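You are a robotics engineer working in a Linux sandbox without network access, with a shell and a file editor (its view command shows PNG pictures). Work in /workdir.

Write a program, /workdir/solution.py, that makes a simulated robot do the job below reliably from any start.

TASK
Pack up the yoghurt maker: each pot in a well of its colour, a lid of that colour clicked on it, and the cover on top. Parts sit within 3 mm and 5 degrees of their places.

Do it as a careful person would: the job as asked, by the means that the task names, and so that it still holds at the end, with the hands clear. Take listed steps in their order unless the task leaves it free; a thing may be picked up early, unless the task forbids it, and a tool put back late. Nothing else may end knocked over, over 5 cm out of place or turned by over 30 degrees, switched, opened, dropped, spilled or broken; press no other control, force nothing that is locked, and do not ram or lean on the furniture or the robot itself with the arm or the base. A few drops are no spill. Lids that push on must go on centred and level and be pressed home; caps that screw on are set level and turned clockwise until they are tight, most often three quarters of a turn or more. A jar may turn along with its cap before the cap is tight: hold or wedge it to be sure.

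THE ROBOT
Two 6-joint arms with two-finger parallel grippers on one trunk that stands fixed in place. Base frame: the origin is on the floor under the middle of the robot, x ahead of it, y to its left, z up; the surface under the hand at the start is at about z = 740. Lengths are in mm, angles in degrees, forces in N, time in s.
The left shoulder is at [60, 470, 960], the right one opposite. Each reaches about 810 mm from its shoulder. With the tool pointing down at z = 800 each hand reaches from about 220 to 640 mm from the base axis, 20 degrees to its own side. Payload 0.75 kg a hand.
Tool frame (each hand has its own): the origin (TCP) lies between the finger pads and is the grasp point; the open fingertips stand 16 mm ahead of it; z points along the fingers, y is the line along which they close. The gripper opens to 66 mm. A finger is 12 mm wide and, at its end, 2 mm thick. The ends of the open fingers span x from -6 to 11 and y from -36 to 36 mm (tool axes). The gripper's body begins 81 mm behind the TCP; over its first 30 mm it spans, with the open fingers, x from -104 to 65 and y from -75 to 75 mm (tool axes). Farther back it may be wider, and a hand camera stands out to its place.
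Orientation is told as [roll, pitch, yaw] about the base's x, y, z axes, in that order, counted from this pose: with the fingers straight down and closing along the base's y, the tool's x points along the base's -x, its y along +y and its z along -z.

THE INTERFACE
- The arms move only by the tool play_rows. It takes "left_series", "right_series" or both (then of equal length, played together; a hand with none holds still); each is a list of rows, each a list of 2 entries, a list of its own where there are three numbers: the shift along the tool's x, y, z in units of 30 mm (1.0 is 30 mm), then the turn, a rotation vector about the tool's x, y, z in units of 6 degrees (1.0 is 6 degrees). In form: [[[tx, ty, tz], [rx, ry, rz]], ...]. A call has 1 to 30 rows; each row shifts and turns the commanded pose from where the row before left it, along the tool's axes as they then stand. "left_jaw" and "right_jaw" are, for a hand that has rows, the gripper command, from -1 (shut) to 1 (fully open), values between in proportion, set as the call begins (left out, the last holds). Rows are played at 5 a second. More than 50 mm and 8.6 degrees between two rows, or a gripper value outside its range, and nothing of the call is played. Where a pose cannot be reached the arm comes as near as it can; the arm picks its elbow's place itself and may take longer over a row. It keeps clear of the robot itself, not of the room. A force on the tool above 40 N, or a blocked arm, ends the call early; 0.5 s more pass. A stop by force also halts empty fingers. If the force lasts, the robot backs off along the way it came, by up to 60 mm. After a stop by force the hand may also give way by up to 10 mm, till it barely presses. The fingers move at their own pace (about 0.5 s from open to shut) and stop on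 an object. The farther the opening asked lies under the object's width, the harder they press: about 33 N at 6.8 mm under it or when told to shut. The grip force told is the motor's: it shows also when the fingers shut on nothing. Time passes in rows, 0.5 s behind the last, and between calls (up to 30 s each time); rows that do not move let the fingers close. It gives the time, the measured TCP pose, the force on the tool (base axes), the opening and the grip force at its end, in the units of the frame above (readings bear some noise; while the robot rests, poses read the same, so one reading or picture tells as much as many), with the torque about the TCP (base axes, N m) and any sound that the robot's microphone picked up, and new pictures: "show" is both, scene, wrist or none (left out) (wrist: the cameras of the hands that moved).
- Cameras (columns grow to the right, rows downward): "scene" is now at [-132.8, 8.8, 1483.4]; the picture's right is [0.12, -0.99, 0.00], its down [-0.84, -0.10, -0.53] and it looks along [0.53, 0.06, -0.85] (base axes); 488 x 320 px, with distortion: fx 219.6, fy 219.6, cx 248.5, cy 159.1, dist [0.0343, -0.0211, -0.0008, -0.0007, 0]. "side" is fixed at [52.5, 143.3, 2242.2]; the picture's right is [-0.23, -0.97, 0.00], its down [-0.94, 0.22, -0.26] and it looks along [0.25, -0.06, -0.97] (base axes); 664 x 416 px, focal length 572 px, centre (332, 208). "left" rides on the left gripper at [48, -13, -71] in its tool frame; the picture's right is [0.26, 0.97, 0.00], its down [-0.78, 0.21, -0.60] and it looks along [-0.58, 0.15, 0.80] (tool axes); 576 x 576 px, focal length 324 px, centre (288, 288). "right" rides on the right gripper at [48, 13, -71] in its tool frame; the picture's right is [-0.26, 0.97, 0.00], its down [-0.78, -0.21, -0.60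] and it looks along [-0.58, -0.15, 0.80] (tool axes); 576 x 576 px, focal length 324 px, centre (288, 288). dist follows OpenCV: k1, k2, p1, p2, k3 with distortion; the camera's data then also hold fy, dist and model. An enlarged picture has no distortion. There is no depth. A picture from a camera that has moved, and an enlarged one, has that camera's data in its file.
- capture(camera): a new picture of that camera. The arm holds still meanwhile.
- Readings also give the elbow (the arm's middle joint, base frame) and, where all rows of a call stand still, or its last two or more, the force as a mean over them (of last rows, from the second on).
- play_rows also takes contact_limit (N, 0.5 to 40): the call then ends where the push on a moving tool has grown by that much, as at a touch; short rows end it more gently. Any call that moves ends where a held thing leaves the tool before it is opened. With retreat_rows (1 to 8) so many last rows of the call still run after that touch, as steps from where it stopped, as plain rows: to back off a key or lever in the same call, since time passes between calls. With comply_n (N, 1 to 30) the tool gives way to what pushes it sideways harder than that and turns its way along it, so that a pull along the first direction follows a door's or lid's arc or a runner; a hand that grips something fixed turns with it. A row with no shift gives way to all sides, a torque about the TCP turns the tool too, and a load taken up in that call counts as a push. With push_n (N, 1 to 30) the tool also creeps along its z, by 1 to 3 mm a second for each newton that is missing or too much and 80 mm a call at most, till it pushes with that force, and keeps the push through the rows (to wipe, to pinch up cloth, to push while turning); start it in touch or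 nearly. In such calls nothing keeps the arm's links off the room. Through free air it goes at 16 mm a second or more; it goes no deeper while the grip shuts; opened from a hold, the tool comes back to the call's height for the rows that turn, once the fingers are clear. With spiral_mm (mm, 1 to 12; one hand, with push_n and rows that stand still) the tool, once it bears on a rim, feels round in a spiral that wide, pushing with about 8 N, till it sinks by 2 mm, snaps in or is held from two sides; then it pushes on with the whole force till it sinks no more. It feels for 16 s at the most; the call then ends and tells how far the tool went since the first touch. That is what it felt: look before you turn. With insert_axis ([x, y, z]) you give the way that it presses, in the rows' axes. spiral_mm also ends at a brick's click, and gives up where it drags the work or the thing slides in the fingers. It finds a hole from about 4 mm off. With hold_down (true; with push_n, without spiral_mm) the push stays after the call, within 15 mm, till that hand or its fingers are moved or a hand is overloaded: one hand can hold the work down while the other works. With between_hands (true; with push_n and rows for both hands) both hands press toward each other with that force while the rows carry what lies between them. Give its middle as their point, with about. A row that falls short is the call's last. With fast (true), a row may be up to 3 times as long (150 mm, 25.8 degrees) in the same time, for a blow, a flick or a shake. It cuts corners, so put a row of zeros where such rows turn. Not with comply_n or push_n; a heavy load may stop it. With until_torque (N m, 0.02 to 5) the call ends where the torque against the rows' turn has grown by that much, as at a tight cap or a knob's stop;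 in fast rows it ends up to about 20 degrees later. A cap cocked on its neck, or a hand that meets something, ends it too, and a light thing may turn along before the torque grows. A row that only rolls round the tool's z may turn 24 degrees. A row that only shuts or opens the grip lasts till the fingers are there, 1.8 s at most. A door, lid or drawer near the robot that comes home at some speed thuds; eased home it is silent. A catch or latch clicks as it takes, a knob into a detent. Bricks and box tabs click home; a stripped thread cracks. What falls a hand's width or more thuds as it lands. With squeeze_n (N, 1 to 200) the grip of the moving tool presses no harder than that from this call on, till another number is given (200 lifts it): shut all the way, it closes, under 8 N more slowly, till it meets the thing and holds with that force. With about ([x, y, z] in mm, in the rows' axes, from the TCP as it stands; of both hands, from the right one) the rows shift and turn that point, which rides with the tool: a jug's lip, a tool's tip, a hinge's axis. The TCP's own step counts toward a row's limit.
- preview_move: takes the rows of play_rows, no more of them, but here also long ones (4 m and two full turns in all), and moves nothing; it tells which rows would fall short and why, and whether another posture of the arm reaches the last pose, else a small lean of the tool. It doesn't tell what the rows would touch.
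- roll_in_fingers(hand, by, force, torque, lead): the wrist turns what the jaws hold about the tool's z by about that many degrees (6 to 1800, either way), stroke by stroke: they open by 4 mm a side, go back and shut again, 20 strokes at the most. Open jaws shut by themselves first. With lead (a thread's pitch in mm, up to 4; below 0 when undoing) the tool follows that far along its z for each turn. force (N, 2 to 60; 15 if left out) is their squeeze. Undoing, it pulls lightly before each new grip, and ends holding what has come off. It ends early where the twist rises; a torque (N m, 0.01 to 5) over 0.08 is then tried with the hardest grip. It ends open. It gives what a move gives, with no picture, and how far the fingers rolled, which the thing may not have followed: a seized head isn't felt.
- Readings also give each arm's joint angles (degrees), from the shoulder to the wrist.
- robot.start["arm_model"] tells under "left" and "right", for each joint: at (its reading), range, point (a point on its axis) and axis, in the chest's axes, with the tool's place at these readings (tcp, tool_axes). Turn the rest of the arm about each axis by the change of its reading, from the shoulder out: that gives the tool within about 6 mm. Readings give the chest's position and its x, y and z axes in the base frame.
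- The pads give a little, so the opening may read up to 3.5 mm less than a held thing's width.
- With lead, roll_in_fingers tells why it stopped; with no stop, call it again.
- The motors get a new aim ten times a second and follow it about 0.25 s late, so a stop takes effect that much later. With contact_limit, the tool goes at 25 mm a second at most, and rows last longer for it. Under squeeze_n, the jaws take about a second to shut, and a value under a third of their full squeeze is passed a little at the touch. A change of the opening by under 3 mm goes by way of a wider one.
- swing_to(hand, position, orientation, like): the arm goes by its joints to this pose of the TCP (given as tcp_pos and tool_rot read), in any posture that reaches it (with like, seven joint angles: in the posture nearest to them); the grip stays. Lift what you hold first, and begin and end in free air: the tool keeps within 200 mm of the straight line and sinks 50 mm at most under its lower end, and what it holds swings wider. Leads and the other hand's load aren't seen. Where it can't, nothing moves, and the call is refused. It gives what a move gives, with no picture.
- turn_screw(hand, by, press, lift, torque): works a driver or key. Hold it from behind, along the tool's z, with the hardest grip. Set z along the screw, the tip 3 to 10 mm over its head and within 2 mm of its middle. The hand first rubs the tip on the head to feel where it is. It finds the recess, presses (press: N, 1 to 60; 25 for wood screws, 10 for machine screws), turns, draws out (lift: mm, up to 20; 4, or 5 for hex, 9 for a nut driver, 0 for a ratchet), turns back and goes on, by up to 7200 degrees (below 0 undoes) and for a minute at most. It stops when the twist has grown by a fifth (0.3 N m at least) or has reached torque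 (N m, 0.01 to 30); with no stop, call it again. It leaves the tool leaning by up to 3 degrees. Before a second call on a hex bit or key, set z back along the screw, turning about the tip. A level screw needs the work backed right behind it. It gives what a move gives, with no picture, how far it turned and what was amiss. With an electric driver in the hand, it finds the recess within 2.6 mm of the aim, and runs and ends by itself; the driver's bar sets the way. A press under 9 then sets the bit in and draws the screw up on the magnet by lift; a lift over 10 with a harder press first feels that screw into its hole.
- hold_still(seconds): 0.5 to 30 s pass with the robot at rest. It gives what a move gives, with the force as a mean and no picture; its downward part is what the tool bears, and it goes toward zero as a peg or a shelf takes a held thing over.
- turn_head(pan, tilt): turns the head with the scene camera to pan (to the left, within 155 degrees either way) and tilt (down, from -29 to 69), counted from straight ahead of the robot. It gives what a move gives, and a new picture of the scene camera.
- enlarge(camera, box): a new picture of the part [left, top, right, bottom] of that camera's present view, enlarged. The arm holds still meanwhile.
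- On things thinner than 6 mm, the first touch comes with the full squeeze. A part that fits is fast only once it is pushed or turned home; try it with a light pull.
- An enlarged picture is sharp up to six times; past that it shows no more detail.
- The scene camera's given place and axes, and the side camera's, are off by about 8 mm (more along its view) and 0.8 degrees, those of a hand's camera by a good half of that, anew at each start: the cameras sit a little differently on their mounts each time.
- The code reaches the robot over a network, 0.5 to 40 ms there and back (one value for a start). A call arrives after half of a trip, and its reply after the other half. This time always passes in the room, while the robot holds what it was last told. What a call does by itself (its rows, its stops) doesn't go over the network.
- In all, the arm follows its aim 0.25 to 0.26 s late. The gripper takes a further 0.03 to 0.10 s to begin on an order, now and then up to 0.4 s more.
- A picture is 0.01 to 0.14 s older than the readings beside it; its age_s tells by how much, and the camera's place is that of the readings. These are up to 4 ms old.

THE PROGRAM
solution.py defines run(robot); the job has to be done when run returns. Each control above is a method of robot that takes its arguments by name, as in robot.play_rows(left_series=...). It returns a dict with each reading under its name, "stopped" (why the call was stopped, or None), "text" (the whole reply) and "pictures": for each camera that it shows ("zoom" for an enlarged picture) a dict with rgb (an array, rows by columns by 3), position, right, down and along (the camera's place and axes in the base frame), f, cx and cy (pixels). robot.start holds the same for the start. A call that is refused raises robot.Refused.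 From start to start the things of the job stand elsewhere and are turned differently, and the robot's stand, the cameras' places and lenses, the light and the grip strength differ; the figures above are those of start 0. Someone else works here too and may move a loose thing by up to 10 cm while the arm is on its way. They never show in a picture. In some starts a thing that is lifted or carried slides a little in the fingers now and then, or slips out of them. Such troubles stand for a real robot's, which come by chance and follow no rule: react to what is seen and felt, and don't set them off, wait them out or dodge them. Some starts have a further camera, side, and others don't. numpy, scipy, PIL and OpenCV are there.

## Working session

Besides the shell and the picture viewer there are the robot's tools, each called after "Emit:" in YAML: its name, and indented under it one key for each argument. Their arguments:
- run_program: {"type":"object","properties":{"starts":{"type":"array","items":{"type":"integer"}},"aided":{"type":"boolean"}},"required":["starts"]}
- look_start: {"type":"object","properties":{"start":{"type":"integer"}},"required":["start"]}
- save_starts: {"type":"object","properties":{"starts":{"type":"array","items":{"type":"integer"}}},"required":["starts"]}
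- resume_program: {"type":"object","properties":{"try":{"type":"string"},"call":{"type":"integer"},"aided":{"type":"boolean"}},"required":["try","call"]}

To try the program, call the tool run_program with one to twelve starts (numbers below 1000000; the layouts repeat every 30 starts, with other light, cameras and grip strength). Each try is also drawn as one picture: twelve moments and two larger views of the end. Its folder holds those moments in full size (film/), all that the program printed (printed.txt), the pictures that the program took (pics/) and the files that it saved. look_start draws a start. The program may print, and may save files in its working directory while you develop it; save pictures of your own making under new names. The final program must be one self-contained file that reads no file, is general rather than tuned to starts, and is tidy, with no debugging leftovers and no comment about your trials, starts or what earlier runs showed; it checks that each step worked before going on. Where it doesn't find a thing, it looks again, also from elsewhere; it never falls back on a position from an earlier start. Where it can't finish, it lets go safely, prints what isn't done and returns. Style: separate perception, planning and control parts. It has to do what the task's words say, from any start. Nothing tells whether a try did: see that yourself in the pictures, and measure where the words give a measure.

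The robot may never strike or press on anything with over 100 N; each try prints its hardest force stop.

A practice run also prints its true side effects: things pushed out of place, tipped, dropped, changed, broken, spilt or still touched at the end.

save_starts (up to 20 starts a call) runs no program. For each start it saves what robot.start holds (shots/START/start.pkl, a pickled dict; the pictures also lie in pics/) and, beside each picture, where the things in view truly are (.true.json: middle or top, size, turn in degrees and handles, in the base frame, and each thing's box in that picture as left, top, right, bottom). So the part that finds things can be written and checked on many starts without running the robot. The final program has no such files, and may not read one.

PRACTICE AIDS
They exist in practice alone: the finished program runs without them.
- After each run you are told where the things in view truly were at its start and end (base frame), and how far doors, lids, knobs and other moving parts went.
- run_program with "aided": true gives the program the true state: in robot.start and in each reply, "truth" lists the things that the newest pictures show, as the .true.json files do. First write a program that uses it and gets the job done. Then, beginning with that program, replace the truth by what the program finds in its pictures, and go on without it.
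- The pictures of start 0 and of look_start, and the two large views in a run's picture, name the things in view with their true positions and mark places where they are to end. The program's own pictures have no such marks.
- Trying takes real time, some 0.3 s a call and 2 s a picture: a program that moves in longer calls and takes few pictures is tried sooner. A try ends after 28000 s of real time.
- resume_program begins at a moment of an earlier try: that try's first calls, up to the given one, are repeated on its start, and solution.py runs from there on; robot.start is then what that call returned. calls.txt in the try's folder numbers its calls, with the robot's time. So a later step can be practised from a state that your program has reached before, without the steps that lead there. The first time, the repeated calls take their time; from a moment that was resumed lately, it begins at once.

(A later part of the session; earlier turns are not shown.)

```bash
cd /workdir && cat src/a_geometry.py src/b_shapes.py
```

```text
"""Packs up the yoghurt maker: pots into wells of their colour, lids clicked on, cover on top.

Parts: geometry, perception, calibration, planning, control, and the job that ties them together.
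Lengths are in mm. Poses are 4x4 matrices. Joint angles and planning angles are in degrees.
"""
from collections import namedtuple
from dataclasses import dataclass
from itertools import islice

import cv2
import numpy as np
from scipy.ndimage import gaussian_filter1d
from scipy.optimize import least_squares, lsq_linear
from scipy.sparse import csr_matrix
from scipy.sparse.csgraph import dijkstra
from scipy.spatial import ConvexHull, KDTree
from scipy.spatial.transform import Rotation

# ======================================================================================
# Geometry
# ======================================================================================

UP = np.array([0.0, 0.0, 1.0])
FINGERS_DOWN = np.diag([-1.0, 1.0, -1.0])


def rot(axis, degrees):
    """Rotation matrix, or a stack of them, about axis 0, 1 or 2."""
    angle = np.radians(np.asarray(degrees, float))
    i, j = (axis + 1) % 3, (axis + 2) % 3
    matrix = np.zeros(angle.shape + (3, 3))
    matrix[..., axis, axis] = 1
    matrix[..., i, i] = matrix[..., j, j] = np.cos(angle)
    matrix[..., j, i] = np.sin(angle)
    matrix[..., i, j] = -np.sin(angle)
    return matrix


def frame(rotation=np.eye(3), position=(0, 0, 0)):
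    rotation, position = np.asarray(rotation, float), np.asarray(position, float)
    pose = np.zeros(np.broadcast_shapes(rotation.shape[:-2], position.shape[:-1]) + (4, 4))
    pose[..., :3, :3] = rotation
    pose[..., :3, 3] = position
    pose[..., 3, 3] = 1
    return pose


def inverse(pose):
    return np.linalg.inv(pose)


def apply(pose, points):
    """Points (n x 3) carried by a pose or by a stack of poses."""
    points = np.asarray(points, float)
    shift = pose[..., :3, 3] if points.ndim == 1 else pose[..., None, :3, 3]
    return points @ np.swapaxes(pose[..., :3, :3], -1, -2) + shift


def shifted(pose, shift):
    return frame(pose[..., :3, :3], pose[..., :3, 3] + shift)


def swung(pose, rotation, point):
    """The pose turned about one of its own points."""
    return pose @ frame(rotation, point - rotation @ point)


def twist_to_pose(twist):
    """A twist is a rotation vector in degrees followed by a shift."""
    return frame(cv2.Rodrigues(np.radians(twist[:3]))[0], twist[3:])


def pose_to_twist(pose):
    return np.r_[Rotation.from_matrix(pose[:3, :3]).as_rotvec(degrees=True), pose[:3, 3]]


def norm(vectors):
    return np.linalg.norm(vectors, axis=-1)


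def unit(vectors):
    return vectors / (norm(vectors)[..., None] + 1e-12)


def angle_between(a, b):
    return float(np.degrees(np.arccos(np.clip(unit(a) @ unit(b), -1, 1))))


def turn_onto(a, b):
    """The least rotation that takes direction a to direction b."""
    return cv2.Rodrigues(unit(np.cross(a, b)) * np.radians(angle_between(a, b)))[0]


def heading_of(vector):
    return np.degrees(np.arctan2(vector[..., 1], vector[..., 0]))


def grid(*axes):
    return np.stack(np.meshgrid(*axes, indexing="ij"), axis=-1).reshape(-1, len(axes)).astype(float)


def spokes(count):
    angle = np.linspace(0, 2 * np.pi, count, endpoint=False)
    return np.c_[np.cos(angle), np.sin(angle), np.zeros(count)]


def outline(points):
    """The sides of the points' convex outline on the table, each as its outward normal and offset."""
    return ConvexHull(points[:, :2]).equations


def beyond(sides, points):
    """How far each point lies outside an outline; negative inside."""
    return (points[..., :2] @ sides[:, :2].T + sides[:, 2]).max(-1)


def resampled(path, stations, at):
    """A path given at stations, read off at other values."""
    return np.stack([np.interp(at, stations, column) for column in np.transpose(path)], axis=-1)


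class Kinematics:
    """Closed-form kinematics of one arm, with its dimensions taken from the robot's own model."""

    def __init__(self, start, side):
        model = start["arm_model"][side]
        point = np.array(model["point"])
        upper_arm = point[3] - point[1]
        self.sign = np.sign(model["axis"][0][2])
        self.shoulder = point[1] + np.round(start["chest position"])
        self.upper = norm(upper_arm)
        self.fore = norm(point[5] - point[3])
        self.hand = norm(model["tcp"] - point[5])
        ahead = upper_arm @ rot(2, self.sign * model["at"][0])[:, 0]
        self.crank = np.degrees(np.arctan2(ahead, upper_arm[2])) - model["at"][1]
        self.limits = np.delete(np.array(model["range"]), 2, axis=0)

    def forward(self, q):
        q = np.moveaxis(np.asarray(q, float), -1, 0)
        waist = rot(2, self.sign * q[0])
        forearm = waist @ rot(1, q[1] + q[2])
        tool = forearm @ rot(2, self.sign * q[3]) @ rot(1, q[4]) @ rot(2, self.sign * q[5])
        elbow = self.shoulder + (waist @ rot(1, q[1] + self.crank))[..., 2] * self.upper
        return frame(tool, elbow + forearm[..., 2] * self.fore + tool[..., 2] * self.hand)

    def wrist(self, pose):
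        """The wrist's centre, counted from the shoulder."""
        return pose[..., :3, 3] - pose[..., :3, 2] * self.hand - self.shoulder

    def inverse(self, pose):
        wrist = self.wrist(pose)
        cosine = (norm(wrist) ** 2 - self.upper ** 2 - self.fore ** 2) / (2 * self.upper * self.fore)
        bend = np.arccos(np.clip(cosine, -1, 1))
        lean = (np.arctan2(norm(wrist[..., :2]), wrist[..., 2])
                - np.arctan2(self.fore * np.sin(bend), self.upper + self.fore * np.cos(bend)))
        waist, lean, bend = heading_of(wrist), np.degrees(lean), np.degrees(bend)
        rest = np.swapaxes(rot(2, waist) @ rot(1, lean + bend), -1, -2) @ pose[..., :3, :3]
        return np.stack([self.sign * waist, lean - self.crank, bend + self.crank,
                         self.sign * heading_of(rest[..., 2]),
                         np.degrees(np.arccos(np.clip(rest[..., 2, 2], -1, 1))),
                         self.sign * heading_of(rest[..., 2, :] * [-1, 1, 1])], axis=-1)

    def bearing(self, point):
        return heading_of(np.asarray(point)[..., :2] - self.shoulder[:2])


# ======================================================================================
# Shapes. Each part's frame stands in the middle of its underside, z up.
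# ======================================================================================

COLOURS = ("red", "yellow", "blue")
RED, YELLOW, BLUE, WHITE, DARK = range(5)
TABLE_Z = 740.0

POT_RADIUS, POT_HEIGHT, POT_SHOULDER = 27.0, 69.0, 60.0
NECK_RADIUS, MOUTH_RADIUS, NECK_CHAMFER = 24.2, 20.5, 1.2
LID_RADIUS, LID_HEIGHT, LID_ROUNDING = 28.5, 14.5, 0.8
LID_SEAT_Z = 60.5
BASE_SIZE = np.array([244.0, 186.0, 54.0])
DECK_Z, RING_Z, WELL_FLOOR_Z, SLEEVE_Z = 45.7, 47.3, 21.5, 20.0
RING_RADIUS, WELL_RADIUS = 33.0, 28.45
WELLS = np.array([[70.0, 39, 0], [0, 39, 0], [-70, 39, 0], [70, -39, 0], [0, -39, 0], [-70, -39, 0]])
WELL_COLOURS = (YELLOW, RED, BLUE, BLUE, YELLOW, RED)
COVER_SIZE = np.array([234.0, 176.0, 64.2])
HANDLE_SIZE, HANDLE_ROUNDING = np.array([49.7, 13.8, 19.8]), 2.9
BOARD_SIZE = np.array([290.0, 290.0, 8.0])
OPEN_GAP, FINGERTIP_Z = 66.0, 16.08
GRIP_POINT = np.array([2.5, 0, 8])  # the middle of the pads, in the tool frame


class Cylinder(namedtuple("Cylinder", "radius bottom top")):
    def distance(self, points):
        return distance_outside(np.stack([norm(points[..., :2]) - self.radius,
                                          np.maximum(self.bottom - points[..., 2], points[..., 2] - self.top)], -1))

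    def hides(self, points, eye, margin):
        ray = points - eye
        rise = np.where(abs(ray[:, 2]) < 1e-6, 1e-6, ray[:, 2])
        enter, leave = np.sort([(self.bottom - margin - eye[2]) / rise, (self.top + margin - eye[2]) / rise], axis=0)
        enter, leave = np.maximum(enter, 0), np.minimum(leave, 1)
        nearest = np.clip(-(ray[:, :2] @ eye[:2]) / ((ray[:, :2] ** 2).sum(1) + 1e-9), enter, leave)
        return (enter < leave) & (norm(eye[:2] + ray[:, :2] * nearest[:, None]) < self.radius + margin)

    def edge_points(self):
        return np.vstack([spokes(16) * self.radius + z * UP for z in (self.bottom, self.top)])


class Box(namedtuple("Box", "low high")):
    @classmethod
    def standing(cls, size, z=0.0):
        return cls(size * [-0.5, -0.5, 0] + z * UP, size * [0.5, 0.5, 1] + z * UP)

    def distance(self, points):
        return distance_outside(np.maximum(self.low - points, points - self.high))

    def hides(self, points, eye, margin):
        ray = points - eye
        ray = np.where(abs(ray) < 1e-6, 1e-6, ray)
        enter, leave = np.sort([(self.low - margin - eye) / ray, (self.high + margin - eye) / ray], axis=0)
        return np.maximum(enter.max(1), 0) < np.minimum(leave.min(1), 1)

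    def edge_points(self):
        points = grid(*np.linspace(self.low, self.high, 9).T)
        return points[((points == self.low) | (points == self.high)).sum(1) > 1]


def distance_outside(excess):
    return norm(np.maximum(excess, 0)) + np.minimum(excess.max(-1), 0)


def finger_section(gap, back):
    """Lowest and highest corner of a finger's cross-section, this far back from its tip."""
    taper = min(back, 60)
    return (np.array([-1.3 - 0.343 * taper, gap / 2, FINGERTIP_Z - back]),
            np.array([7.9 + 0.171 * taper, gap / 2 + 2.8 + 0.522 * taper, FINGERTIP_Z - back]))


def hand_points(gap):
    """Points on the fingers, the gripper's body and its camera, in the tool frame."""
    sections = (finger_section(gap, back) for back in (0, 6, 12, 19, 27, 38, 55, 75))
    finger = np.vstack([grid(np.linspace(low[0], high[0], 3), [low[1], high[1]], [low[2]]) for low, high in sections])
    body = [grid(np.linspace(-30, 30, 3), np.linspace(-75, 75, 6), [-81]),
            grid([-104, -70, 65], [-32, 0, 32], [-81, -115]), grid([40, 62], [-25, 0, 25], [-66]),
            grid([-45, 45], [-40, 0, 40], [-150, -200])]
    return np.vstack([finger, finger * [1, -1, 1], *body])


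def finger_boxes(gap):
    boxes = []
    for front, back in ((0, 12), (12, 27), (27, 50), (50, 95)):
        low, high = finger_section(gap, back)
        high[2] = FINGERTIP_Z - front
        boxes += [Box(low, high), Box(np.array([low[0], -high[1], low[2]]), np.array([high[0], -low[1], high[2]]))]
    return boxes


# Points on edges between one of a part's colours and something else: where each lies, the way the
# edge runs, the way that leads out of the colour, the colour, and how far the edge is trusted.
Marks = namedtuple("Marks", "point along out colour trust")


def join(many):
    return Marks(*(np.concatenate(field) for field in zip(*many)))


def choose(marks, which):
    return Marks(*(field[which] for field in marks))


def reverse(marks):
    return marks._replace(out=-marks.out)


def line_marks(points, along, out, colour):
    ones = np.ones((len(points), 1))
    return Marks(points, ones * along, ones * out, np.full(len(points), colour), ones[:, 0])


def circle_marks(radius, z, colour, count=72):
    radial = spokes(count)
    return line_marks(radial * radius + z * UP, np.cross(UP, radial), radial, colour)


def outline_marks(profile, eye, colour):
    """Outline of a convex turned solid; the profile lists (radius, z) from the bottom up."""
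    profile = np.array(profile, float)
    step = np.diff(profile, axis=0)
    normals = np.vstack([[0, -1], unit(step[:, ::-1] * [1, -1]), [0, 1]])
    found = []
    for k, (radius, z) in enumerate(profile):
        ring = circle_marks(radius, z, colour)
        below, above = (ring.out * n[0] + n[1] * UP for n in normals[k:k + 2])
        sight = eye - ring.point
        on_outline = ((below * sight).sum(1) > 0) != ((above * sight).sum(1) > 0)
        found.append(choose(ring._replace(out=below + above), on_outline))
        if k < len(step) and step[k, 0] == 0 and norm(eye[:2]) > radius:
            heights = np.arange(z + 1, z + step[k, 1], 2.5)[:, None]
            for side in (-1, 1):
                out = rot(2, heading_of(eye) + side * np.degrees(np.arccos(radius / norm(eye[:2]))))[:, 0]
                found.append(line_marks(out * radius + heights * UP, UP, out, colour))
    return join(found)


def radius_at(z, eye, points):
    """How far from the axis the lines of sight through these points cross the height z."""
    drop = points[:, 2:] - eye[2]
    return norm((eye + (points - eye) * (z - eye[2]) / np.where(abs(drop) < 1e-6, 1e-6, drop))[:, :2])


def hole_marks(radius, bottom, top, eye, colour):
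    """Outline of what shows through a round hole."""
    rims = [(circle_marks(radius, z, colour), other) for z, other in ((top, bottom), (bottom, top))]
    return join([choose(rim, radius_at(other, eye, rim.point) < radius - 0.3) for rim, other in rims])


def pot_marks(eye, colour):
    """The glossy wall mirrors its surroundings near its outline, so the neck's edges count for more."""
    body = outline_marks([(POT_RADIUS - 1.5, 0), (POT_RADIUS, 1.5), (POT_RADIUS, POT_SHOULDER)], eye, colour)
    body = choose(body, ~Cylinder(NECK_RADIUS, POT_SHOULDER + 1, POT_HEIGHT - 1).hides(body.point, eye, 1))
    neck = outline_marks([(NECK_RADIUS, POT_SHOULDER), (NECK_RADIUS, POT_HEIGHT - NECK_CHAMFER),
                          (NECK_RADIUS - NECK_CHAMFER, POT_HEIGHT)], eye, colour)
    neck = choose(neck, (radius_at(POT_SHOULDER, eye, neck.point) < POT_RADIUS - 1) & (eye[2] > POT_HEIGHT))
    mouth = hole_marks(MOUTH_RADIUS, POT_SHOULDER, POT_HEIGHT, eye, WHITE)
    mouth = choose(mouth, unit(eye - mouth.point)[:, 2] > 0.2)
    wall_trust = 0.03 if len(mouth.point) > 20 else 0.3
    body = body._replace(trust=np.where(body.point[:, 2] < POT_SHOULDER, wall_trust, 1.0))
    return join([body, reverse(neck), reverse(mouth)])


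def lid_marks(eye, colour):
    arc = np.radians([0, 30, 60, 90])
    corner = np.c_[LID_RADIUS - LID_ROUNDING * (1 - np.cos(arc)), LID_HEIGHT - LID_ROUNDING * (1 - np.sin(arc))]
    return outline_marks([(LID_RADIUS, 0), *corner], eye, colour)


def base_marks(eye, _):
    found = []
    for well, colour in zip(WELLS, WELL_COLOURS):
        ring = join([outline_marks([(RING_RADIUS, DECK_Z), (RING_RADIUS, RING_Z)], eye - well, colour),
                     reverse(hole_marks(WELL_RADIUS, SLEEVE_Z, RING_Z, eye - well, colour))])
        found.append(ring._replace(point=ring.point + well))
    return join(found)


def cover_marks(eye, colour):
    """Outline of the cover's handle, a box with rounded edges."""
    middle = (COVER_SIZE[2] + HANDLE_SIZE[2] / 2) * UP
    half, axes, found = HANDLE_SIZE / 2 - HANDLE_ROUNDING, np.eye(3), []
    for k in range(3):
        run = np.linspace(-half[k], half[k], int(half[k]) + 6)[:, None] * axes[k]
        for a, b in ((s * axes[k - 1], t * axes[k - 2]) for s in (-1, 1) for t in (-1, 1)):
            core = middle + (a + b) * half
            sight = (eye - core) * (1 - axes[k])
            if (sight @ a > 0) != (sight @ b > 0):
                out = unit(np.cross(axes[k], sight))
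                out = out * np.sign(out @ (a + b))
                found.append(line_marks(core + run + out * HANDLE_ROUNDING, axes[k], out, colour))
    return join(found)


def finger_marks(_, colour):
    """The outline of the open fingers as the hand's camera sees it, in the tool frame."""
    half, back, found = OPEN_GAP / 2, np.linspace(2, 32, 30)[:, None], []
    for mirror in ([1, 1, 1], [1, -1, 1]):
        for start, along, run, out in (([7.91, half + 2.8], [0.171, 0.522, -1], back, [0, 1, 1]),
                                       ([-1.26, half - 0.22], [-0.343, 0.09, -1], back, [-1, -1, 0]),
                                       ([0.5, half], [1, 0, 0], back[::2] / 6, [0, -1, 1])):
            points = np.r_[start, FINGERTIP_Z] + run * along
            found.append(line_marks(points * mirror, np.multiply(along, mirror), np.multiply(out, mirror), colour))
    return join(found)


Shape = namedtuple("Shape", "marks height solids")
SHAPES = {
    "pot": Shape(pot_marks, POT_HEIGHT,
                 [Cylinder(POT_RADIUS, 0, POT_SHOULDER), Cylinder(NECK_RADIUS, POT_SHOULDER, POT_HEIGHT)]),
    "lid": Shape(lid_marks, LID_HEIGHT, [Cylinder(LID_RADIUS, 0, LID_HEIGHT)]),
    "base": Shape(base_marks, RING_Z, [Box.standing(BASE_SIZE)]),
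    "cover": Shape(cover_marks, COVER_SIZE[2] + HANDLE_SIZE[2],
                   [Box.standing(COVER_SIZE), Box.standing(HANDLE_SIZE, COVER_SIZE[2])]),
    "fingers": Shape(finger_marks, 0, []),
}
```

```bash
cd /workdir && cat src/c_percep.py
```

```text
# ======================================================================================
# Perception: pictures, and parts fitted to their edges
# ======================================================================================

HUES = np.array([[0.62, -0.21], [0.48, 0.115], [-0.52, 0.02]])
WORK_AREA = np.array([[210.0, -700], [820, 1000]])
OVERHEAD_MM = 1.25


class Sighting(namedtuple("Sighting", "pose weight shown support")):
    """A fitted pose, its weight matrix, the share of the edges open to view, and the share of these found."""

    @property
    def merit(self):
        return self.support * self.shown ** 0.3


def sample(image, pixels):
    flat = pixels.reshape(-1, pixels.shape[-2], 2).astype(np.float32)
    values = cv2.remap(image, flat, None, cv2.INTER_LINEAR, borderMode=cv2.BORDER_REPLICATE)
    return values.reshape(pixels.shape[:-1] + image.shape[2:])


def chroma(rgb, floor):
    total = rgb.sum(-1) + floor
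    return (rgb[..., 0] - rgb[..., 2]) / total, (rgb[..., 1] - (rgb[..., 0] + rgb[..., 2]) / 2) / total


def falling(lines):
    return (lines[:, 4:-12] - lines[:, 12:-4] + lines[:, 6:-10] - lines[:, 10:-6]) / 2


def told_pose(picture):
    axes = np.array([picture["right"], picture["down"], picture["along"]]).T
    return frame(Rotation.from_matrix(axes).as_matrix(), picture["position"])


class Lens:
    """A pinhole camera at a pose."""

    def __init__(self, picture, pose):
        self.pose, self.focal = pose, picture["f"]
        self.centre = np.array([picture["cx"], picture["cy"]]) - 0.5
        self.size = np.array(picture["rgb"].shape[1::-1])

    @property
    def eye(self):
        return self.pose[:3, 3]

    @property
    def matrix(self):
        """Takes directions in the world to homogeneous pixels."""
        return np.c_[np.eye(3, 2) * self.focal, np.r_[self.centre, 1]] @ self.pose[:3, :3].T

    def project(self, points):
        """Pixels of points given in the camera's frame."""
        return points[..., :2] / np.maximum(points[..., 2:], 1e-3) * self.focal + self.centre

    def pixels(self, points):
        return self.project(apply(inverse(self.pose), points))

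    def at_height(self, pixels, z):
        ray = np.insert((pixels - self.centre) / self.focal, 2, 1, axis=-1) @ self.pose[:3, :3].T
        return self.eye + ray * (z - self.eye[2]) / np.minimum(ray[..., 2:], -1e-3)

    def holds(self, pixels, margin=4):
        return ((pixels > margin) & (pixels < self.size - 1 - margin)).all(-1)

    def normals(self, pose, marks):
        """Pixels of the marks of a part at this pose in the camera's frame, and the way out of each edge."""
        pixels = self.project(apply(pose, marks.point))
        along, out = (self.project(apply(pose, marks.point + 0.1 * way)) - pixels for way in (marks.along, marks.out))
        normal = unit(along[:, ::-1] * [1, -1])
        return pixels, normal * np.sign((normal * out).sum(1))[:, None]


class View(Lens):
    """A white-balanced picture with a map of how strongly each colour shows."""

    def __init__(self, picture, pose):
        super().__init__(picture, pose)
        rgb = picture["rgb"].astype(np.float32)
        self.image = rgb / self._white(rgb)
        smooth = cv2.GaussianBlur(self.image, (0, 0), 0.7)
        warm, green = chroma(smooth, 0.12)
        self.maps = []
        for hue in HUES:
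            way = unit(hue).astype(np.float32)
            along, across = warm * way[0] + green * way[1], abs(green * way[0] - warm * way[1])
            strength = np.clip((along / float(norm(hue)) - 0.15) / 0.5, 0, 1)
            self.maps.append(strength * np.clip((0.3 * along + 0.02 - across) / 0.04, 0, 1))
        palest, brightest = smooth.min(2), smooth.max(2)
        self.maps.append(np.log(palest + 0.04) / 1.8)
        self.maps.append(np.clip((0.45 - brightest) / 0.3, 0, 1))
        self.green = (green > 0.05) & (abs(warm) < 0.15) & (brightest > 0.2)

    @staticmethod
    def _white(rgb):
        pixels = rgb[::3, ::3].reshape(-1, 3)
        warm, green = chroma(pixels, 1)
        grey = pixels[(abs(warm - 0.03) < 0.2) & (abs(green) < 0.035) & (pixels.sum(1) > 90)]
        if len(grey) < 0.01 * len(pixels):
            return np.float32(np.percentile(pixels, 95) + 1)
        return np.median(grey[grey.sum(1) >= np.median(grey.sum(1))], axis=0)

    def edges(self, pixels, normals, colours, reach, glare):
        """Seeks along each normal where its colour, or glare on it, ends; gives the places and which were found."""
        steps = np.arange(-reach - 4, reach + 4.01, 0.5)
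        lines = pixels[:, None] + normals[:, None] * steps[:, None]
        level = np.zeros(lines.shape[:2], np.float32)
        for colour in np.unique(colours):
            level[colours == colour] = sample(self.maps[colour], lines[colours == colour])
        fall = falling(level)
        if glare:
            dimming = falling(sample(self.image, lines)).max(2) * (sample(self.maps[DARK], lines[:, 14:-2]) < 0.5)
            fall = np.maximum(fall, 0.45 * np.tanh(dimming / 0.3))
        best = np.argmax(fall * np.exp(-0.5 * (steps[8:-8] / (1.2 * reach)) ** 2), axis=1)
        offset, span = steps[8:-8][best], np.arange(-2.5, 2.51, 0.5)
        for _ in range(2):
            rgb = sample(self.image, pixels[:, None] + normals[:, None] * (offset[:, None] + span)[..., None])
            inside, outside = rgb[:, :2].mean(1, keepdims=True), rgb[:, -2:].mean(1, keepdims=True)
            contrast = inside - outside
            share = np.clip(((rgb - outside) * contrast).sum(2) / ((contrast ** 2).sum(2) + 1e-6), 0, 1)
            offset = offset + np.clip((share[:, 1:] + share[:, :-1]).sum(1) / 4 - 2.5, -1.5, 1.5)
        found = pixels + normals * offset[:, None]
        return found, (fall[np.arange(len(best)), best] > 0.33) & self.holds(found)


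def overhead(pictures, pose):
    """Joins pictures taken from one pose into a view of the work area that looks straight down."""
    eye = pose[:3, 3]
    width, height = (np.ptp(WORK_AREA, axis=0)[::-1] / OVERHEAD_MM + 120).astype(int)
    centre = np.array([width, height]) / 2 - (eye[:2] - WORK_AREA.mean(0))[::-1] / OVERHEAD_MM
    total = np.full((height, width, 4), 1e-6, np.float32)
    joined = {"rgb": total, "f": (eye[2] - TABLE_Z) / OVERHEAD_MM, "cx": centre[0], "cy": centre[1]}
    down = Lens(joined, frame([[0, -1, 0], [-1, 0, 0], [0, 0, -1]], eye))
    for picture in pictures:
        lens = Lens(picture, pose @ inverse(told_pose(pictures[0])) @ told_pose(picture))
        across, along = (np.clip(np.minimum(np.arange(n), np.arange(n)[::-1]), 0, 20) for n in lens.size)
        weighted = np.float32(np.insert(picture["rgb"], 3, 1, axis=2) * np.minimum.outer(along, across)[..., None])
        total += cv2.warpPerspective(weighted, down.matrix @ inverse(lens.matrix), (width, height))
    return View({**joined, "rgb": total[..., :3] / (total[..., 3:] + 1e-3)}, down.pose)


def marks_in_view(lens, kind, colour, pose, hidden):
    """The marks that a camera can see of a part at this pose in its frame, and the trust in all of them."""
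    marks = SHAPES[kind].marks(inverse(pose)[:3, 3], colour)
    points = apply(pose, marks.point)
    shows = lens.holds(lens.project(points)) & (points[:, 2] > 20)
    if hidden and shows.any():
        shows &= ~hidden(apply(lens.pose, points), lens.eye)
    return choose(marks, shows), marks.trust.sum()


def fit(view, kind, colour, guess, spread, reach, hidden=None):
    """Fits a part's edges to a view, from a guessed pose in the world.

    spread is the guess's uncertainty as a twist about the part's top, reach how far to seek (mm),
    and hidden(points, eye) tells which points of the world other things hide.
    """
    height = SHAPES[kind].height
    start = pose = inverse(view.pose) @ guess
    about_top = np.eye(6)
    about_top[3, 1], about_top[4, 0] = np.radians([height, -height])
    prior = about_top.T @ np.diag(1 / np.asarray(spread, float) ** 2) @ about_top
    scale = view.focal / max(apply(pose, height * UP)[2], 40)
    reach, last = max(reach * scale, 4), False
    while not last:
        last, reach = reach <= 3, max(round(reach), 3)
        marks, whole = marks_in_view(view, kind, colour, pose, hidden)
        if len(marks.point) < 12:
            return Sighting(guess, None, 0, 0)
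        pixels, normals = view.normals(pose, marks)
        edges, found = view.edges(pixels, normals, marks.colour, reach, glare=kind in ("lid", "cover"))
        beside = np.where(found[:, None], edges, pixels) + np.where(marks.colour == WHITE, -2, 4)[:, None] * normals
        clear = sample(view.maps[DARK], beside) < 0.85
        shown = marks.trust[clear].sum()
        points, trust, edges, normals = (field[found & clear] for field in (marks.point, marks.trust, edges, normals))
        if len(points) < 12:
            return Sighting(guess, None, shown / whole, 0)
        noise = np.hypot(0.3, 0.1 * scale) * np.sqrt(max(1, len(points) / 25))
        for _ in range(5):
            seen = apply(pose, points)
            miss = ((view.project(seen) - edges) * normals).sum(1)
            slope = np.c_[normals, -(normals * seen[:, :2]).sum(1) / seen[:, 2]] * view.focal / seen[:, 2:]
            slope = slope @ pose[:3, :3]
            jacobian = np.c_[np.radians(np.cross(points, slope)), slope]
            share = trust / (1 + (miss / (reach / 4)) ** 2) ** 2 / (noise * reach / 3) ** 2
            weight = jacobian.T @ (jacobian * share[:, None])
            pull = jacobian.T @ (miss * share) + prior @ pose_to_twist(inverse(start) @ pose)
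            pose = pose @ twist_to_pose(-np.linalg.solve(weight + prior, pull))
        reach *= 0.62
    matched = trust[abs(miss) < max(1.0, 0.5 * scale)].sum()
    if colour in (RED, YELLOW, BLUE):
        within = pixels + np.linspace(0.1, 0.9, 5)[:, None, None] * (pixels.mean(0) - pixels)
        matched *= min(sample(view.maps[colour], within).mean() / 0.2, 1)
    return Sighting(view.pose @ pose, weight, shown / whole, matched / shown)


def match(view, kind, colour, guess, reach, hidden=None):
    """Slides a guessed pose across the line of sight, by up to reach; gives the best score and its pose."""
    pose = inverse(view.pose) @ guess
    depth = apply(pose, SHAPES[kind].height * UP)[2]
    marks, _ = marks_in_view(view, kind, colour, pose, hidden)
    if depth < 30 or len(marks.point) < 12:
        return 0, guess
    marks = choose(marks, slice(None, None, 1 + len(marks.point) // 120))
    pixels, normals = view.normals(pose, marks)
    scale, trust = view.focal / depth, np.maximum(marks.trust, 0.5)
    band = max(1.5, 1.3 * scale)
    steps = np.arange(-reach * scale, reach * scale + band / 2, band * 0.7)
    shifts = grid(steps, steps)[:, None]
    score = -0.03 * (norm(shifts[:, 0]) / (reach * scale)) ** 2
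    for colour in np.unique(marks.colour):
        some = marks.colour == colour
        places = shifts + pixels[some]
        inside, outside = (sample(view.maps[colour], places + way * band * normals[some]) for way in (-1, 1))
        score += (np.clip(inside - outside, -1, 1) * view.holds(places, 0)) @ trust[some] / (trust.sum() + 10)
    return score.max(), shifted(guess, view.pose[:3, :3] @ np.r_[shifts[score.argmax(), 0] / scale, 0])


def align(view, kind, colour, guess, reach, hidden=None):
    return match(view, kind, colour, guess, reach, hidden)[1]


def shortlist(view, kind, colour, guesses, reach, count, hidden=None):
    """The guesses that match best, aligned."""
    matches = [match(view, kind, colour, guess, reach, hidden) for guess in guesses]
    return [pose for _, pose in sorted(matches, key=lambda found: -found[0])[:count]]


def find_base(view, hidden=None):
    """Searches an overhead view for the pattern of coloured rings."""
    step, z = 3.0, TABLE_Z + RING_Z
    xs, ys = (np.arange(low, high, step) for low, high in WORK_AREA.T)
    pixels = view.pixels(grid(xs, ys, [z])).reshape(len(xs), len(ys), 2)
    radius = norm(grid(range(-14, 15), range(-14, 15))).reshape(29, 29) * step
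    ring, around = abs(radius - 30) < 3.5, abs(radius - 38.5) < 3
    kernel = (ring / ring.sum() - around / around.sum()).astype(np.float32)
    rings = [np.pad(cv2.filter2D(sample(tint, pixels), -1, kernel), 30) for tint in view.maps[:3]]
    best = (0, 0, 0)
    for yaw in range(0, 360, 3):
        starts = np.round(WELLS @ rot(2, yaw).T / step).astype(int) + 30
        score = sum(rings[colour][i:i + len(xs), j:j + len(ys)] for (i, j, _), colour in zip(starts, WELL_COLOURS))
        best = max(best, (score.max(), score.argmax(), yaw))
    guess = frame(rot(2, best[2]), [xs[best[1] // len(ys)], ys[best[1] % len(ys)], TABLE_Z])
    return fit(view, "base", None, guess, [0.5, 0.5, 5, 8, 8, 3], 6, hidden)


def find_boards(view):
    """The green boards in an overhead view, each as a pose and a box."""
    mask = cv2.morphologyEx(view.green.astype(np.uint8), cv2.MORPH_OPEN, np.ones((5, 5)))
    mask = cv2.morphologyEx(mask, cv2.MORPH_CLOSE, np.ones((21, 21)))
    boards = []
    for outline in cv2.findContours(mask, cv2.RETR_EXTERNAL, cv2.CHAIN_APPROX_SIMPLE)[0]:
        if cv2.contourArea(outline) * OVERHEAD_MM ** 2 > 0.15 * BOARD_SIZE[:2].prod():
            points = view.at_height(outline[:, 0], TABLE_Z + BOARD_SIZE[2])
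            middle, size, yaw = cv2.minAreaRect(points[:, :2].astype(np.float32))
            boards.append((frame(rot(2, yaw), [*middle, TABLE_Z]), Box.standing(np.r_[size, BOARD_SIZE[2]])))
    return boards
```

```bash
cd /workdir && cat src/c_world.py
```

```text
# ======================================================================================
# Perception: the map of the table
# ======================================================================================

STOCK = {("cover", BLUE): 1, **{(kind, colour): 2 for kind in ("pot", "lid") for colour in (RED, YELLOW, BLUE)}}
SEAT_Z = {"pot": WELL_FLOOR_Z, "lid": WELL_FLOOR_Z + LID_SEAT_Z, "cover": DECK_Z}
MOVED_BY = 130.0
NEAR = 380.0  # only from nearer than this does a part's size in the picture tell its height


@dataclass(eq=False)
class Thing:
    kind: str
    colour: int
    pose: np.ndarray
    doubt: float  # how far off the pose may be, in mm
    lost: bool = False
    held: bool = False
    packed: bool = False

    def __str__(self):
        return f"{COLOURS[self.colour]} {self.kind}" if self.kind in ("pot", "lid") else self.kind

    @property
    def solids(self):
        return [(self.pose, solid) for solid in SHAPES[self.kind].solids]

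    @property
    def opaque(self):
        return self.solids[self.kind == "cover":]

    @property
    def points(self):
        return apply(self.pose, edge_points(self.kind))

    @property
    def middle(self):
        return apply(self.pose, SHAPES[self.kind].height / 2 * UP)

    def lose(self):
        self.lost, self.held, self.packed = True, False, False


def edge_points(kind):
    return np.vstack([solid.edge_points() for solid in SHAPES[kind].solids])


def top_of(kind, pose):
    return apply(pose, SHAPES[kind].height * UP)


def tilt_of(pose):
    return angle_between(pose[:3, 2], UP)


def levelled(kind, pose):
    """The pose set upright about the part's top."""
    rotation = turn_onto(pose[:3, 2], UP) @ pose[:3, :3]
    return frame(rotation, top_of(kind, pose) - SHAPES[kind].height * UP)


def resting(kind, rotation, place):
    """The pose of a part, turned this way, whose middle is above a place and whose lowest point is level with it."""
    pose = frame(rotation, place - rotation[:, 2] * SHAPES[kind].height / 2)
    return shifted(pose, (place[2] - apply(pose, edge_points(kind))[:, 2].min()) * UP)


def attitudes(kind):
    """The ways in which a fallen part may lie, apart from those that look alike."""
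    if kind == "cover":
        return [rot(2, yaw) @ rot(0, roll) @ rot(1, pitch) for yaw in range(0, 180, 15)
                for roll, pitch in ((0, 0), (-18, 0), (18, 0), (0, -15), (0, 15))]
    tilts = np.arange(0, 181 if kind == "pot" else 91, 18)
    return [rot(2, yaw) @ rot(1, tilt) for tilt in tilts
            for yaw in np.linspace(0, 360, 1 + int(19 * np.sin(np.radians(tilt))), endpoint=False)]


def squared(kind, pose):
    """A part's pose in the tool frame once the closing fingers have centred and squared it."""
    up, across = unit(pose[:3, 2] * [1, 0, 1]), np.array([0, 1, 0])
    return frame(np.c_[np.cross(across, up), across, up], top_of(kind, pose) * [1, 0, 1] - SHAPES[kind].height * up)


def sight_load(view, load, tool, grip):
    """Looks for a part in the fingers, where it may have slid or swung about their closing line."""
    kind, colour = load.kind, load.colour
    kept = fit(view, kind, colour, tool @ inverse(grip), [0.3, 2, 0.2, 3, 0.5, 3], 2.5)
    if kept.support > 0.65:
        return kept
    guesses = [shifted(swung(tool, rot(1, swing), GRIP_POINT) @ inverse(grip), -slide * UP)
               for swing in (0, -10, 10, -20, 20, -35, 35) for slide in (0, 8, 18)]
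    moved = max((fit(view, kind, colour, tool @ squared(kind, inverse(tool) @ guess), [0.3, 5, 0.2, 5, 0.5, 5], 3)
                 for guess in shortlist(view, kind, colour, guesses, 12, 5)), key=lambda found: found.merit)
    return moved if moved.merit > kept.merit + 0.08 else kept


def hider(solids):
    """Makes a test of which points these solids, each with its pose, hide from an eye."""
    solids = [(inverse(pose), solid) for pose, solid in solids]

    def hidden(points, eye):
        result = np.zeros(len(points), bool)
        for to_local, solid in solids:
            result |= solid.hides(apply(to_local, points), apply(to_local, eye), 2.5)
        return result

    return hidden


def distance_to(solids, points):
    """The distance of each point from the nearest of these solids."""
    nearest = np.full(points.shape[:-1], 1e3)
    for pose, solid in solids:
        nearest = np.minimum(nearest, solid.distance(apply(inverse(pose), points)))
    return nearest


class World:
    """Where the things are."""

    def __init__(self):
        self.base, self.things, self.boards = None, [], []
        self.vacant = []  # places where a close look missed a thing, so that a distant one is not believed
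        self.table = outline(grid(*WORK_AREA.T))

    def others(self, *without):
        return [thing for thing in [self.base, *self.things] if thing not in without]

    def solids(self, *without):
        return [solid for thing in self.others(*without) for solid in thing.solids]

    def ground(self, points):
        """Height of the table or board under each point."""
        on_board = distance_to(self.boards, points * [1, 1, 0] + (TABLE_Z + 1) * UP) < 0
        return TABLE_Z + BOARD_SIZE[2] * on_board

    def relief(self, points, margin, without):
        """Height of the tallest thing that may be within a margin of each point."""
        heights = np.full(points.shape[:-1], TABLE_Z)
        bodies = [(thing.points, 1.5 * thing.doubt) for thing in self.others(without)]
        for body, slack in bodies + [(apply(pose, box.edge_points()), 0) for pose, box in self.boards]:
            heights = np.maximum(heights, body[:, 2].max() * (beyond(outline(body), points) < margin + slack))
        return heights

    def overhang(self, points):
        """How far points stick out over the known table's back and ends, where walls and the leaflet may be."""
        return beyond(self.table[self.table[:, 0] > -0.9], points)

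    def mark_out_table(self):
        """The table is known to reach as far as the things that stand on it."""
        self.table = outline(np.vstack([apply(pose, solid.edge_points()) for pose, solid in self.solids() + self.boards]))

    def seat(self, kind, well=None):
        return self.base.pose @ frame(position=SEAT_Z[kind] * UP + (0 if well is None else WELLS[well]))

    def mouth(self, well):
        """The seat for a lid, on the pot as it stands in its well."""
        seat = self.seat("lid", well)
        offset = (top_of("pot", self.packed("pot", well).pose) - seat[:3, 3]) * [1, 1, 0]
        return shifted(seat, unit(offset) * min(0.7 * norm(offset), WELL_RADIUS - POT_RADIUS))

    def sits(self, thing, well):
        """Whether a thing sits in its place in the base, as far as a look can tell."""
        offset = (inverse(self.seat(thing.kind, well)) @ thing.pose)[:3, 3]
        return not thing.lost and norm(offset[:2]) < 8 and abs(offset[2]) < 6 and tilt_of(thing.pose) < 6

    def packed(self, kind, well):
        """The thing that was packed in this place, if any."""
        seat = self.seat(kind, well)[:2, 3]
        return next((thing for thing in self.things
                     if thing.kind == kind and thing.packed and norm(thing.pose[:2, 3] - seat) < 20), None)

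    def open_wells(self, kind):
        """The places that still lack a part of this kind; the cover's place is None."""
        return [well for well in ([None] if kind == "cover" else range(len(WELLS))) if not self.packed(kind, well)]

    def stage(self):
        """The kind of part whose turn it is; None once all are packed."""
        return next((kind for kind in ("pot", "lid", "cover") if self.open_wells(kind)), None)

    def on_base(self, thing):
        return beyond(outline(self.base.points), thing.middle) < 0

    def rests(self, kind, poses):
        """Whether a part at each of these poses would lie on something and in nothing."""
        solids = [solid for thing in self.others() if not thing.lost for solid in thing.solids]
        points, middles = apply(poses, edge_points(kind)), apply(poses, SHAPES[kind].height / 2 * UP)
        above_ground = (points[..., 2] - self.ground(points)).min(-1)
        return ((distance_to(solids, middles) > (-35 if kind == "cover" else -5)) & (above_ground > -12)
                & (np.minimum(above_ground, distance_to(solids, points).min(-1)) < 14))

    def missing(self, kind, colour):
        known = sum((thing.kind, thing.colour) == (kind, colour) and not thing.lost for thing in self.things)
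        return STOCK.get((kind, colour), 0) - known

    @property
    def lacking(self):
        """How many things are nowhere to be seen."""
        return self.base.lost + sum(self.missing(*sort) for sort in STOCK)

    def place(self, thing, pose, doubt):
        """Notes where a thing is; what is in the base moves with it."""
        if thing is self.base:
            for content in self.things:
                if self.on_base(content) and not content.held:
                    content.pose = pose @ inverse(thing.pose) @ content.pose
        elif thing not in self.things:
            self.things.append(thing)
        thing.pose, thing.doubt, thing.lost = pose, doubt, False


class Mapper:
    """Keeps the map up to date from one view."""

    def __init__(self, world, view, doubt_per_mm, hand=()):
        self.world, self.view, self.doubt_per_mm, self.hand = world, view, doubt_per_mm, hand
        self.confirmed = []

    def update(self, *wanted):
        """Checks the wanted and the loose things that are in view, then seeks the missing; gives those seen."""
        for thing in self.world.others():
            in_view = self.view.holds(self.view.pixels(top_of(thing.kind, thing.pose)), -150 * (thing.kind == "base"))
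            if in_view and not thing.held and (thing in wanted or not thing.packed):
                self.check(thing, thing in wanted)
        while self.discover() and self.world.lacking:
            pass
        for kind, colour in STOCK:
            if self.world.missing(kind, colour):
                self.seek_fallen(kind, colour)
        return self.confirmed

    def doubt(self, pose):
        return self.doubt_per_mm * norm(pose[:3, 3] - self.view.eye)

    def near(self, pose):
        return bool(norm(pose[:3, 3] - self.view.eye) < NEAR)

    def hider(self, thing):
        others = [other for other in self.world.others(thing) if not other.lost]
        return hider([*self.hand, *(solid for other in others for solid in other.opaque
                                    if (thing.kind, other.kind) != ("cover", "base"))])

    def sight(self, thing, reach):
        """Looks for a thing within reach of where it is thought to be; takes it as level unless it plainly is not."""
        view, kind, guess, hidden = self.view, thing.kind, thing.pose, self.hider(thing)
        if reach:
            top, was = top_of(kind, align(view, kind, thing.colour, guess, reach, hidden)), top_of(kind, guess)
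            guess = shifted(guess, view.at_height(view.pixels(top), was[2]) - was)
        lean, turn = {"base": (0.1, 1), "cover": (3, 8)}.get(kind, (8, 1))
        rise = 5 if self.near(guess) and kind != "base" else 0.5
        free = fit(view, kind, thing.colour, guess, [lean, lean, turn, 10, 10, rise], 4, hidden)
        if free.support < 0.3 or kind == "base" or tilt_of(free.pose) > 15:
            return free
        level = fit(view, kind, thing.colour, levelled(kind, free.pose), [0.1, 0.1, turn, 5, 5, rise], 2, hidden)
        leeway = 0.1 if kind == "cover" else 0.03
        return level if tilt_of(free.pose) < 3 or level.support > free.support - leeway else free

    def check(self, thing, wanted):
        least_shown = 0.08 if thing.kind == "base" else 0.35
        doubt = self.doubt(thing.pose)
        for reach in (2 * (doubt + thing.doubt) + 4, 25):
            sighting = self.sight(thing, reach)
            if sighting.shown > least_shown and sighting.support > (0.7 if thing.lost else 0.5):
                self.confirmed.append(thing)
                doubt /= sighting.shown ** 0.5
                moved = norm(top_of(thing.kind, sighting.pose) - top_of(thing.kind, thing.pose))
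                if wanted or thing.lost or moved > 2 * (doubt + thing.doubt) + 2 or doubt < 1.5 * thing.doubt:
                    self.world.place(thing, sighting.pose, doubt)
                return
            if thing.packed or not (wanted or sighting.shown > 2 * least_shown):
                break
        covers = [other.solids[0] for other in self.world.others(thing) if other.kind == "cover"]
        veiled = hider(covers)(top_of(thing.kind, thing.pose)[None], self.view.eye)[0]
        if sighting.shown > 2 * least_shown and sighting.support < 0.25 and not veiled:
            thing.lose()
            self.world.vacant += [thing.middle] * self.near(thing.pose)

    def patches(self, colour):
        """The middle pixels and areas of the patches of a colour that no known thing explains."""
        view, base = self.view, self.world.base
        bodies = [apply(pose, solid.edge_points()) for thing in self.world.things
                  if thing.colour == colour and not thing.lost for pose, solid in thing.opaque]
        bodies += [apply(base.pose, well + Cylinder(RING_RADIUS, DECK_Z, RING_Z).edge_points())
                   for well, ring in zip(WELLS, WELL_COLOURS) if ring == colour]
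        strange = np.ones(view.size[::-1], np.uint8)
        for body in bodies:
            points = apply(inverse(view.pose), body)
            if points[:, 2].min() > 0:
                cv2.fillConvexPoly(strange, cv2.convexHull(np.int32(np.clip(view.project(points), -9999, 9999))), 0)
        strange = cv2.erode(strange, np.ones((7, 7))) * (view.maps[colour] > 0.5)
        _, _, sizes, middles = cv2.connectedComponentsWithStats(strange)
        for pixel, size in zip(middles[1:], sizes[1:, cv2.CC_STAT_AREA]):
            place = view.at_height(pixel, TABLE_Z + 40)
            area = size * (apply(inverse(view.pose), place)[2] / view.focal) ** 2
            if 350 < area < 30000 and beyond(self.world.table, place) < MOVED_BY:
                yield pixel, area

    def identity(self, found):
        """Which thing a find may be: a lost one, a new one, or one that stood close by; or None."""
        alike = sorted((thing for thing in self.world.things if (thing.kind, thing.colour) == (found.kind, found.colour)),
                       key=lambda thing: norm(thing.middle - found.middle))
        if self.world.missing(found.kind, found.colour):
            return next((thing for thing in alike if thing.lost), found)
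        return next((thing for thing in alike if not (thing.held or thing.packed or thing in self.confirmed)
                     and norm(thing.middle - found.middle) < MOVED_BY), None)

    def accept(self, found, sighting):
        """Enters a find in the map if it is credible."""
        found.pose = sighting.pose
        thing = self.identity(found)
        refuted = not self.near(found.pose) and any(norm(place - found.middle) < 20 for place in self.world.vacant)
        if (not thing or refuted or sighting.shown < 0.4 or sighting.support < (0.72 if found.kind == "cover" else 0.6)
                or not self.world.rests(found.kind, found.pose)):
            return False
        self.world.place(thing, found.pose, self.doubt(found.pose))
        thing.packed = thing.kind == "pot" and any(self.world.sits(thing, well) and WELL_COLOURS[well] == thing.colour
                                                   for well in self.world.open_wells("pot"))
        self.confirmed.append(thing)
        return True

    def discover(self):
        """Explains strange patches by upright things that are missing or were moved there; tells whether it did."""
        view, candidates = self.view, []
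        for colour in (RED, YELLOW, BLUE):
            for pixel, area in self.patches(colour):
                for kind, z in (("pot", 35), ("lid", 10), ("cover", 75))[:3 if area < 3000 else 2]:
                    foot = view.at_height(pixel, TABLE_Z + 4 + z) - z * UP
                    for yaw in range(0, 180, 20 if kind == "cover" else 180):
                        found = Thing(kind, colour, frame(rot(2, yaw), foot), 0)
                        if self.identity(found):
                            candidates.append((self.sight(found, 40), found))
        count = len(self.confirmed)
        for sighting, found in sorted(candidates, key=lambda candidate: -candidate[0].merit):
            found.pose = sighting.pose
            if sighting.support > 0.4 and self.identity(found):
                if not self.near(found.pose):
                    foot, top = found.pose[:3, 3], top_of(found.kind, found.pose)
                    rest = self.world.ground(foot) if tilt_of(found.pose) < 5 else TABLE_Z + 5
                    found.pose = shifted(found.pose, view.at_height(view.pixels(top), top[2] + rest - foot[2]) - top)
                self.accept(found, self.sight(found, 0))
        return len(self.confirmed) > count

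    def seek_fallen(self, kind, colour):
        """Tries a missing part, from close by, in the base's open seats and in every attitude."""
        view, world = self.view, self.world
        found = Thing(kind, colour, np.eye(4), 0)
        hidden, rotations = self.hider(found), np.array(attitudes(kind))
        middle = SHAPES[kind].height - (HANDLE_SIZE[2] if kind == "cover" else SHAPES[kind].height) / 2
        seats = [shifted(world.seat(kind, well), 4 * UP) for well in world.open_wells(kind)]
        guesses = shortlist(view, kind, colour, filter(self.near, seats), 10, 2, hidden)
        for pixel, _ in sorted(self.patches(colour), key=lambda patch: -patch[1])[:3]:
            poses = np.vstack([frame(rotations, view.at_height(pixel, TABLE_Z + z) - middle * rotations[..., 2])
                               for z in range(10, 150, 18)])
            if self.near(poses[-1]):
                guesses += shortlist(view, kind, colour, poses[world.rests(kind, poses)], 16, 6, hidden)
        spread = [12, 12, 8 if kind == "cover" else 1, 10, 10, 10]
        sightings = [fit(view, kind, colour, guess, spread, 5, hidden) for guess in guesses]
        any(self.accept(found, sighting) for sighting in sorted(sightings, key=lambda sighting: -sighting.merit))


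# ======================================================================================
# Perception: calibration of the joints' offsets and the cameras' mounts
# ======================================================================================

BASE_SPREAD = np.array([0.03, 0.03, 3, 20, 20, 0.3])
JOINT_SPREAD = np.array([1.0, 0.7, 0.7, 1.5, 1.5, 3.0])
HAND_MOUNT_SPREAD = np.array([0.4, 0.4, 0.4, 4, 4, 6])
SCENE_MOUNT_SPREAD = np.array([0.7, 0.7, 0.7, 7, 7, 12])
MODEL_NOISE = np.array([0.05, 0.05, 0.05, 0.2, 0.2, 0.2])


class Fix:
    """A sighting kept in the camera's own frame, so that it can be held against any calibration."""

    def __init__(self, view, sighting):
        self.pose, self.merit = inverse(view.pose) @ sighting.pose, sighting.merit
        spread = inverse(sighting.weight + 1e-6 * np.eye(6)) + np.diag(MODEL_NOISE ** 2)
        self.whiten = np.linalg.cholesky(inverse(spread)).T

    def misfit(self, camera, pose):
        return self.whiten @ pose_to_twist(inverse(camera @ self.pose) @ pose)


def solve(misfits, spread):
    """The most likely unknowns, given their spread about zero and the misfits that they leave."""
    return spread * least_squares(lambda x: np.r_[misfits(x * spread), x], np.zeros(len(spread)),
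                                  loss="soft_l1", f_scale=3.0, ftol=1e-5).x


def calibrate_arms(fingers, shots, base):
    """Gives the base's pose, and each arm's joint offsets and camera mount.

    For each arm, fingers lists fixes of its fingers, and shots pairs of joint readings and a fix of the base.
    """

    def unpack(x):
        return base @ twist_to_pose(x[:6]), {arm: (own[:6], arm.told_mount @ twist_to_pose(own[6:]))
                                             for arm, own in zip(shots, x[6:].reshape(-1, 12))}

    def misfits(x):
        true_base, arms = unpack(x)
        found = []
        for arm, (offsets, mount) in arms.items():
            found += [fix.misfit(mount, np.eye(4)) for fix in sorted(fingers[arm], key=lambda fix: fix.merit)[-1:]]
            found += [fix.misfit(arm.kinematics.forward(reading + offsets) @ mount, true_base) for reading, fix in shots[arm]]
        return np.concatenate(found)

    return unpack(solve(misfits, np.r_[BASE_SPREAD, np.tile(np.r_[JOINT_SPREAD, HAND_MOUNT_SPREAD], len(shots))]))


def calibrate_scene(camera, fix, base):
    """The correction of the scene camera's pose that puts its fix on the base's known pose."""
    return twist_to_pose(solve(lambda x: fix.misfit(camera @ twist_to_pose(x), base), SCENE_MOUNT_SPREAD))
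```

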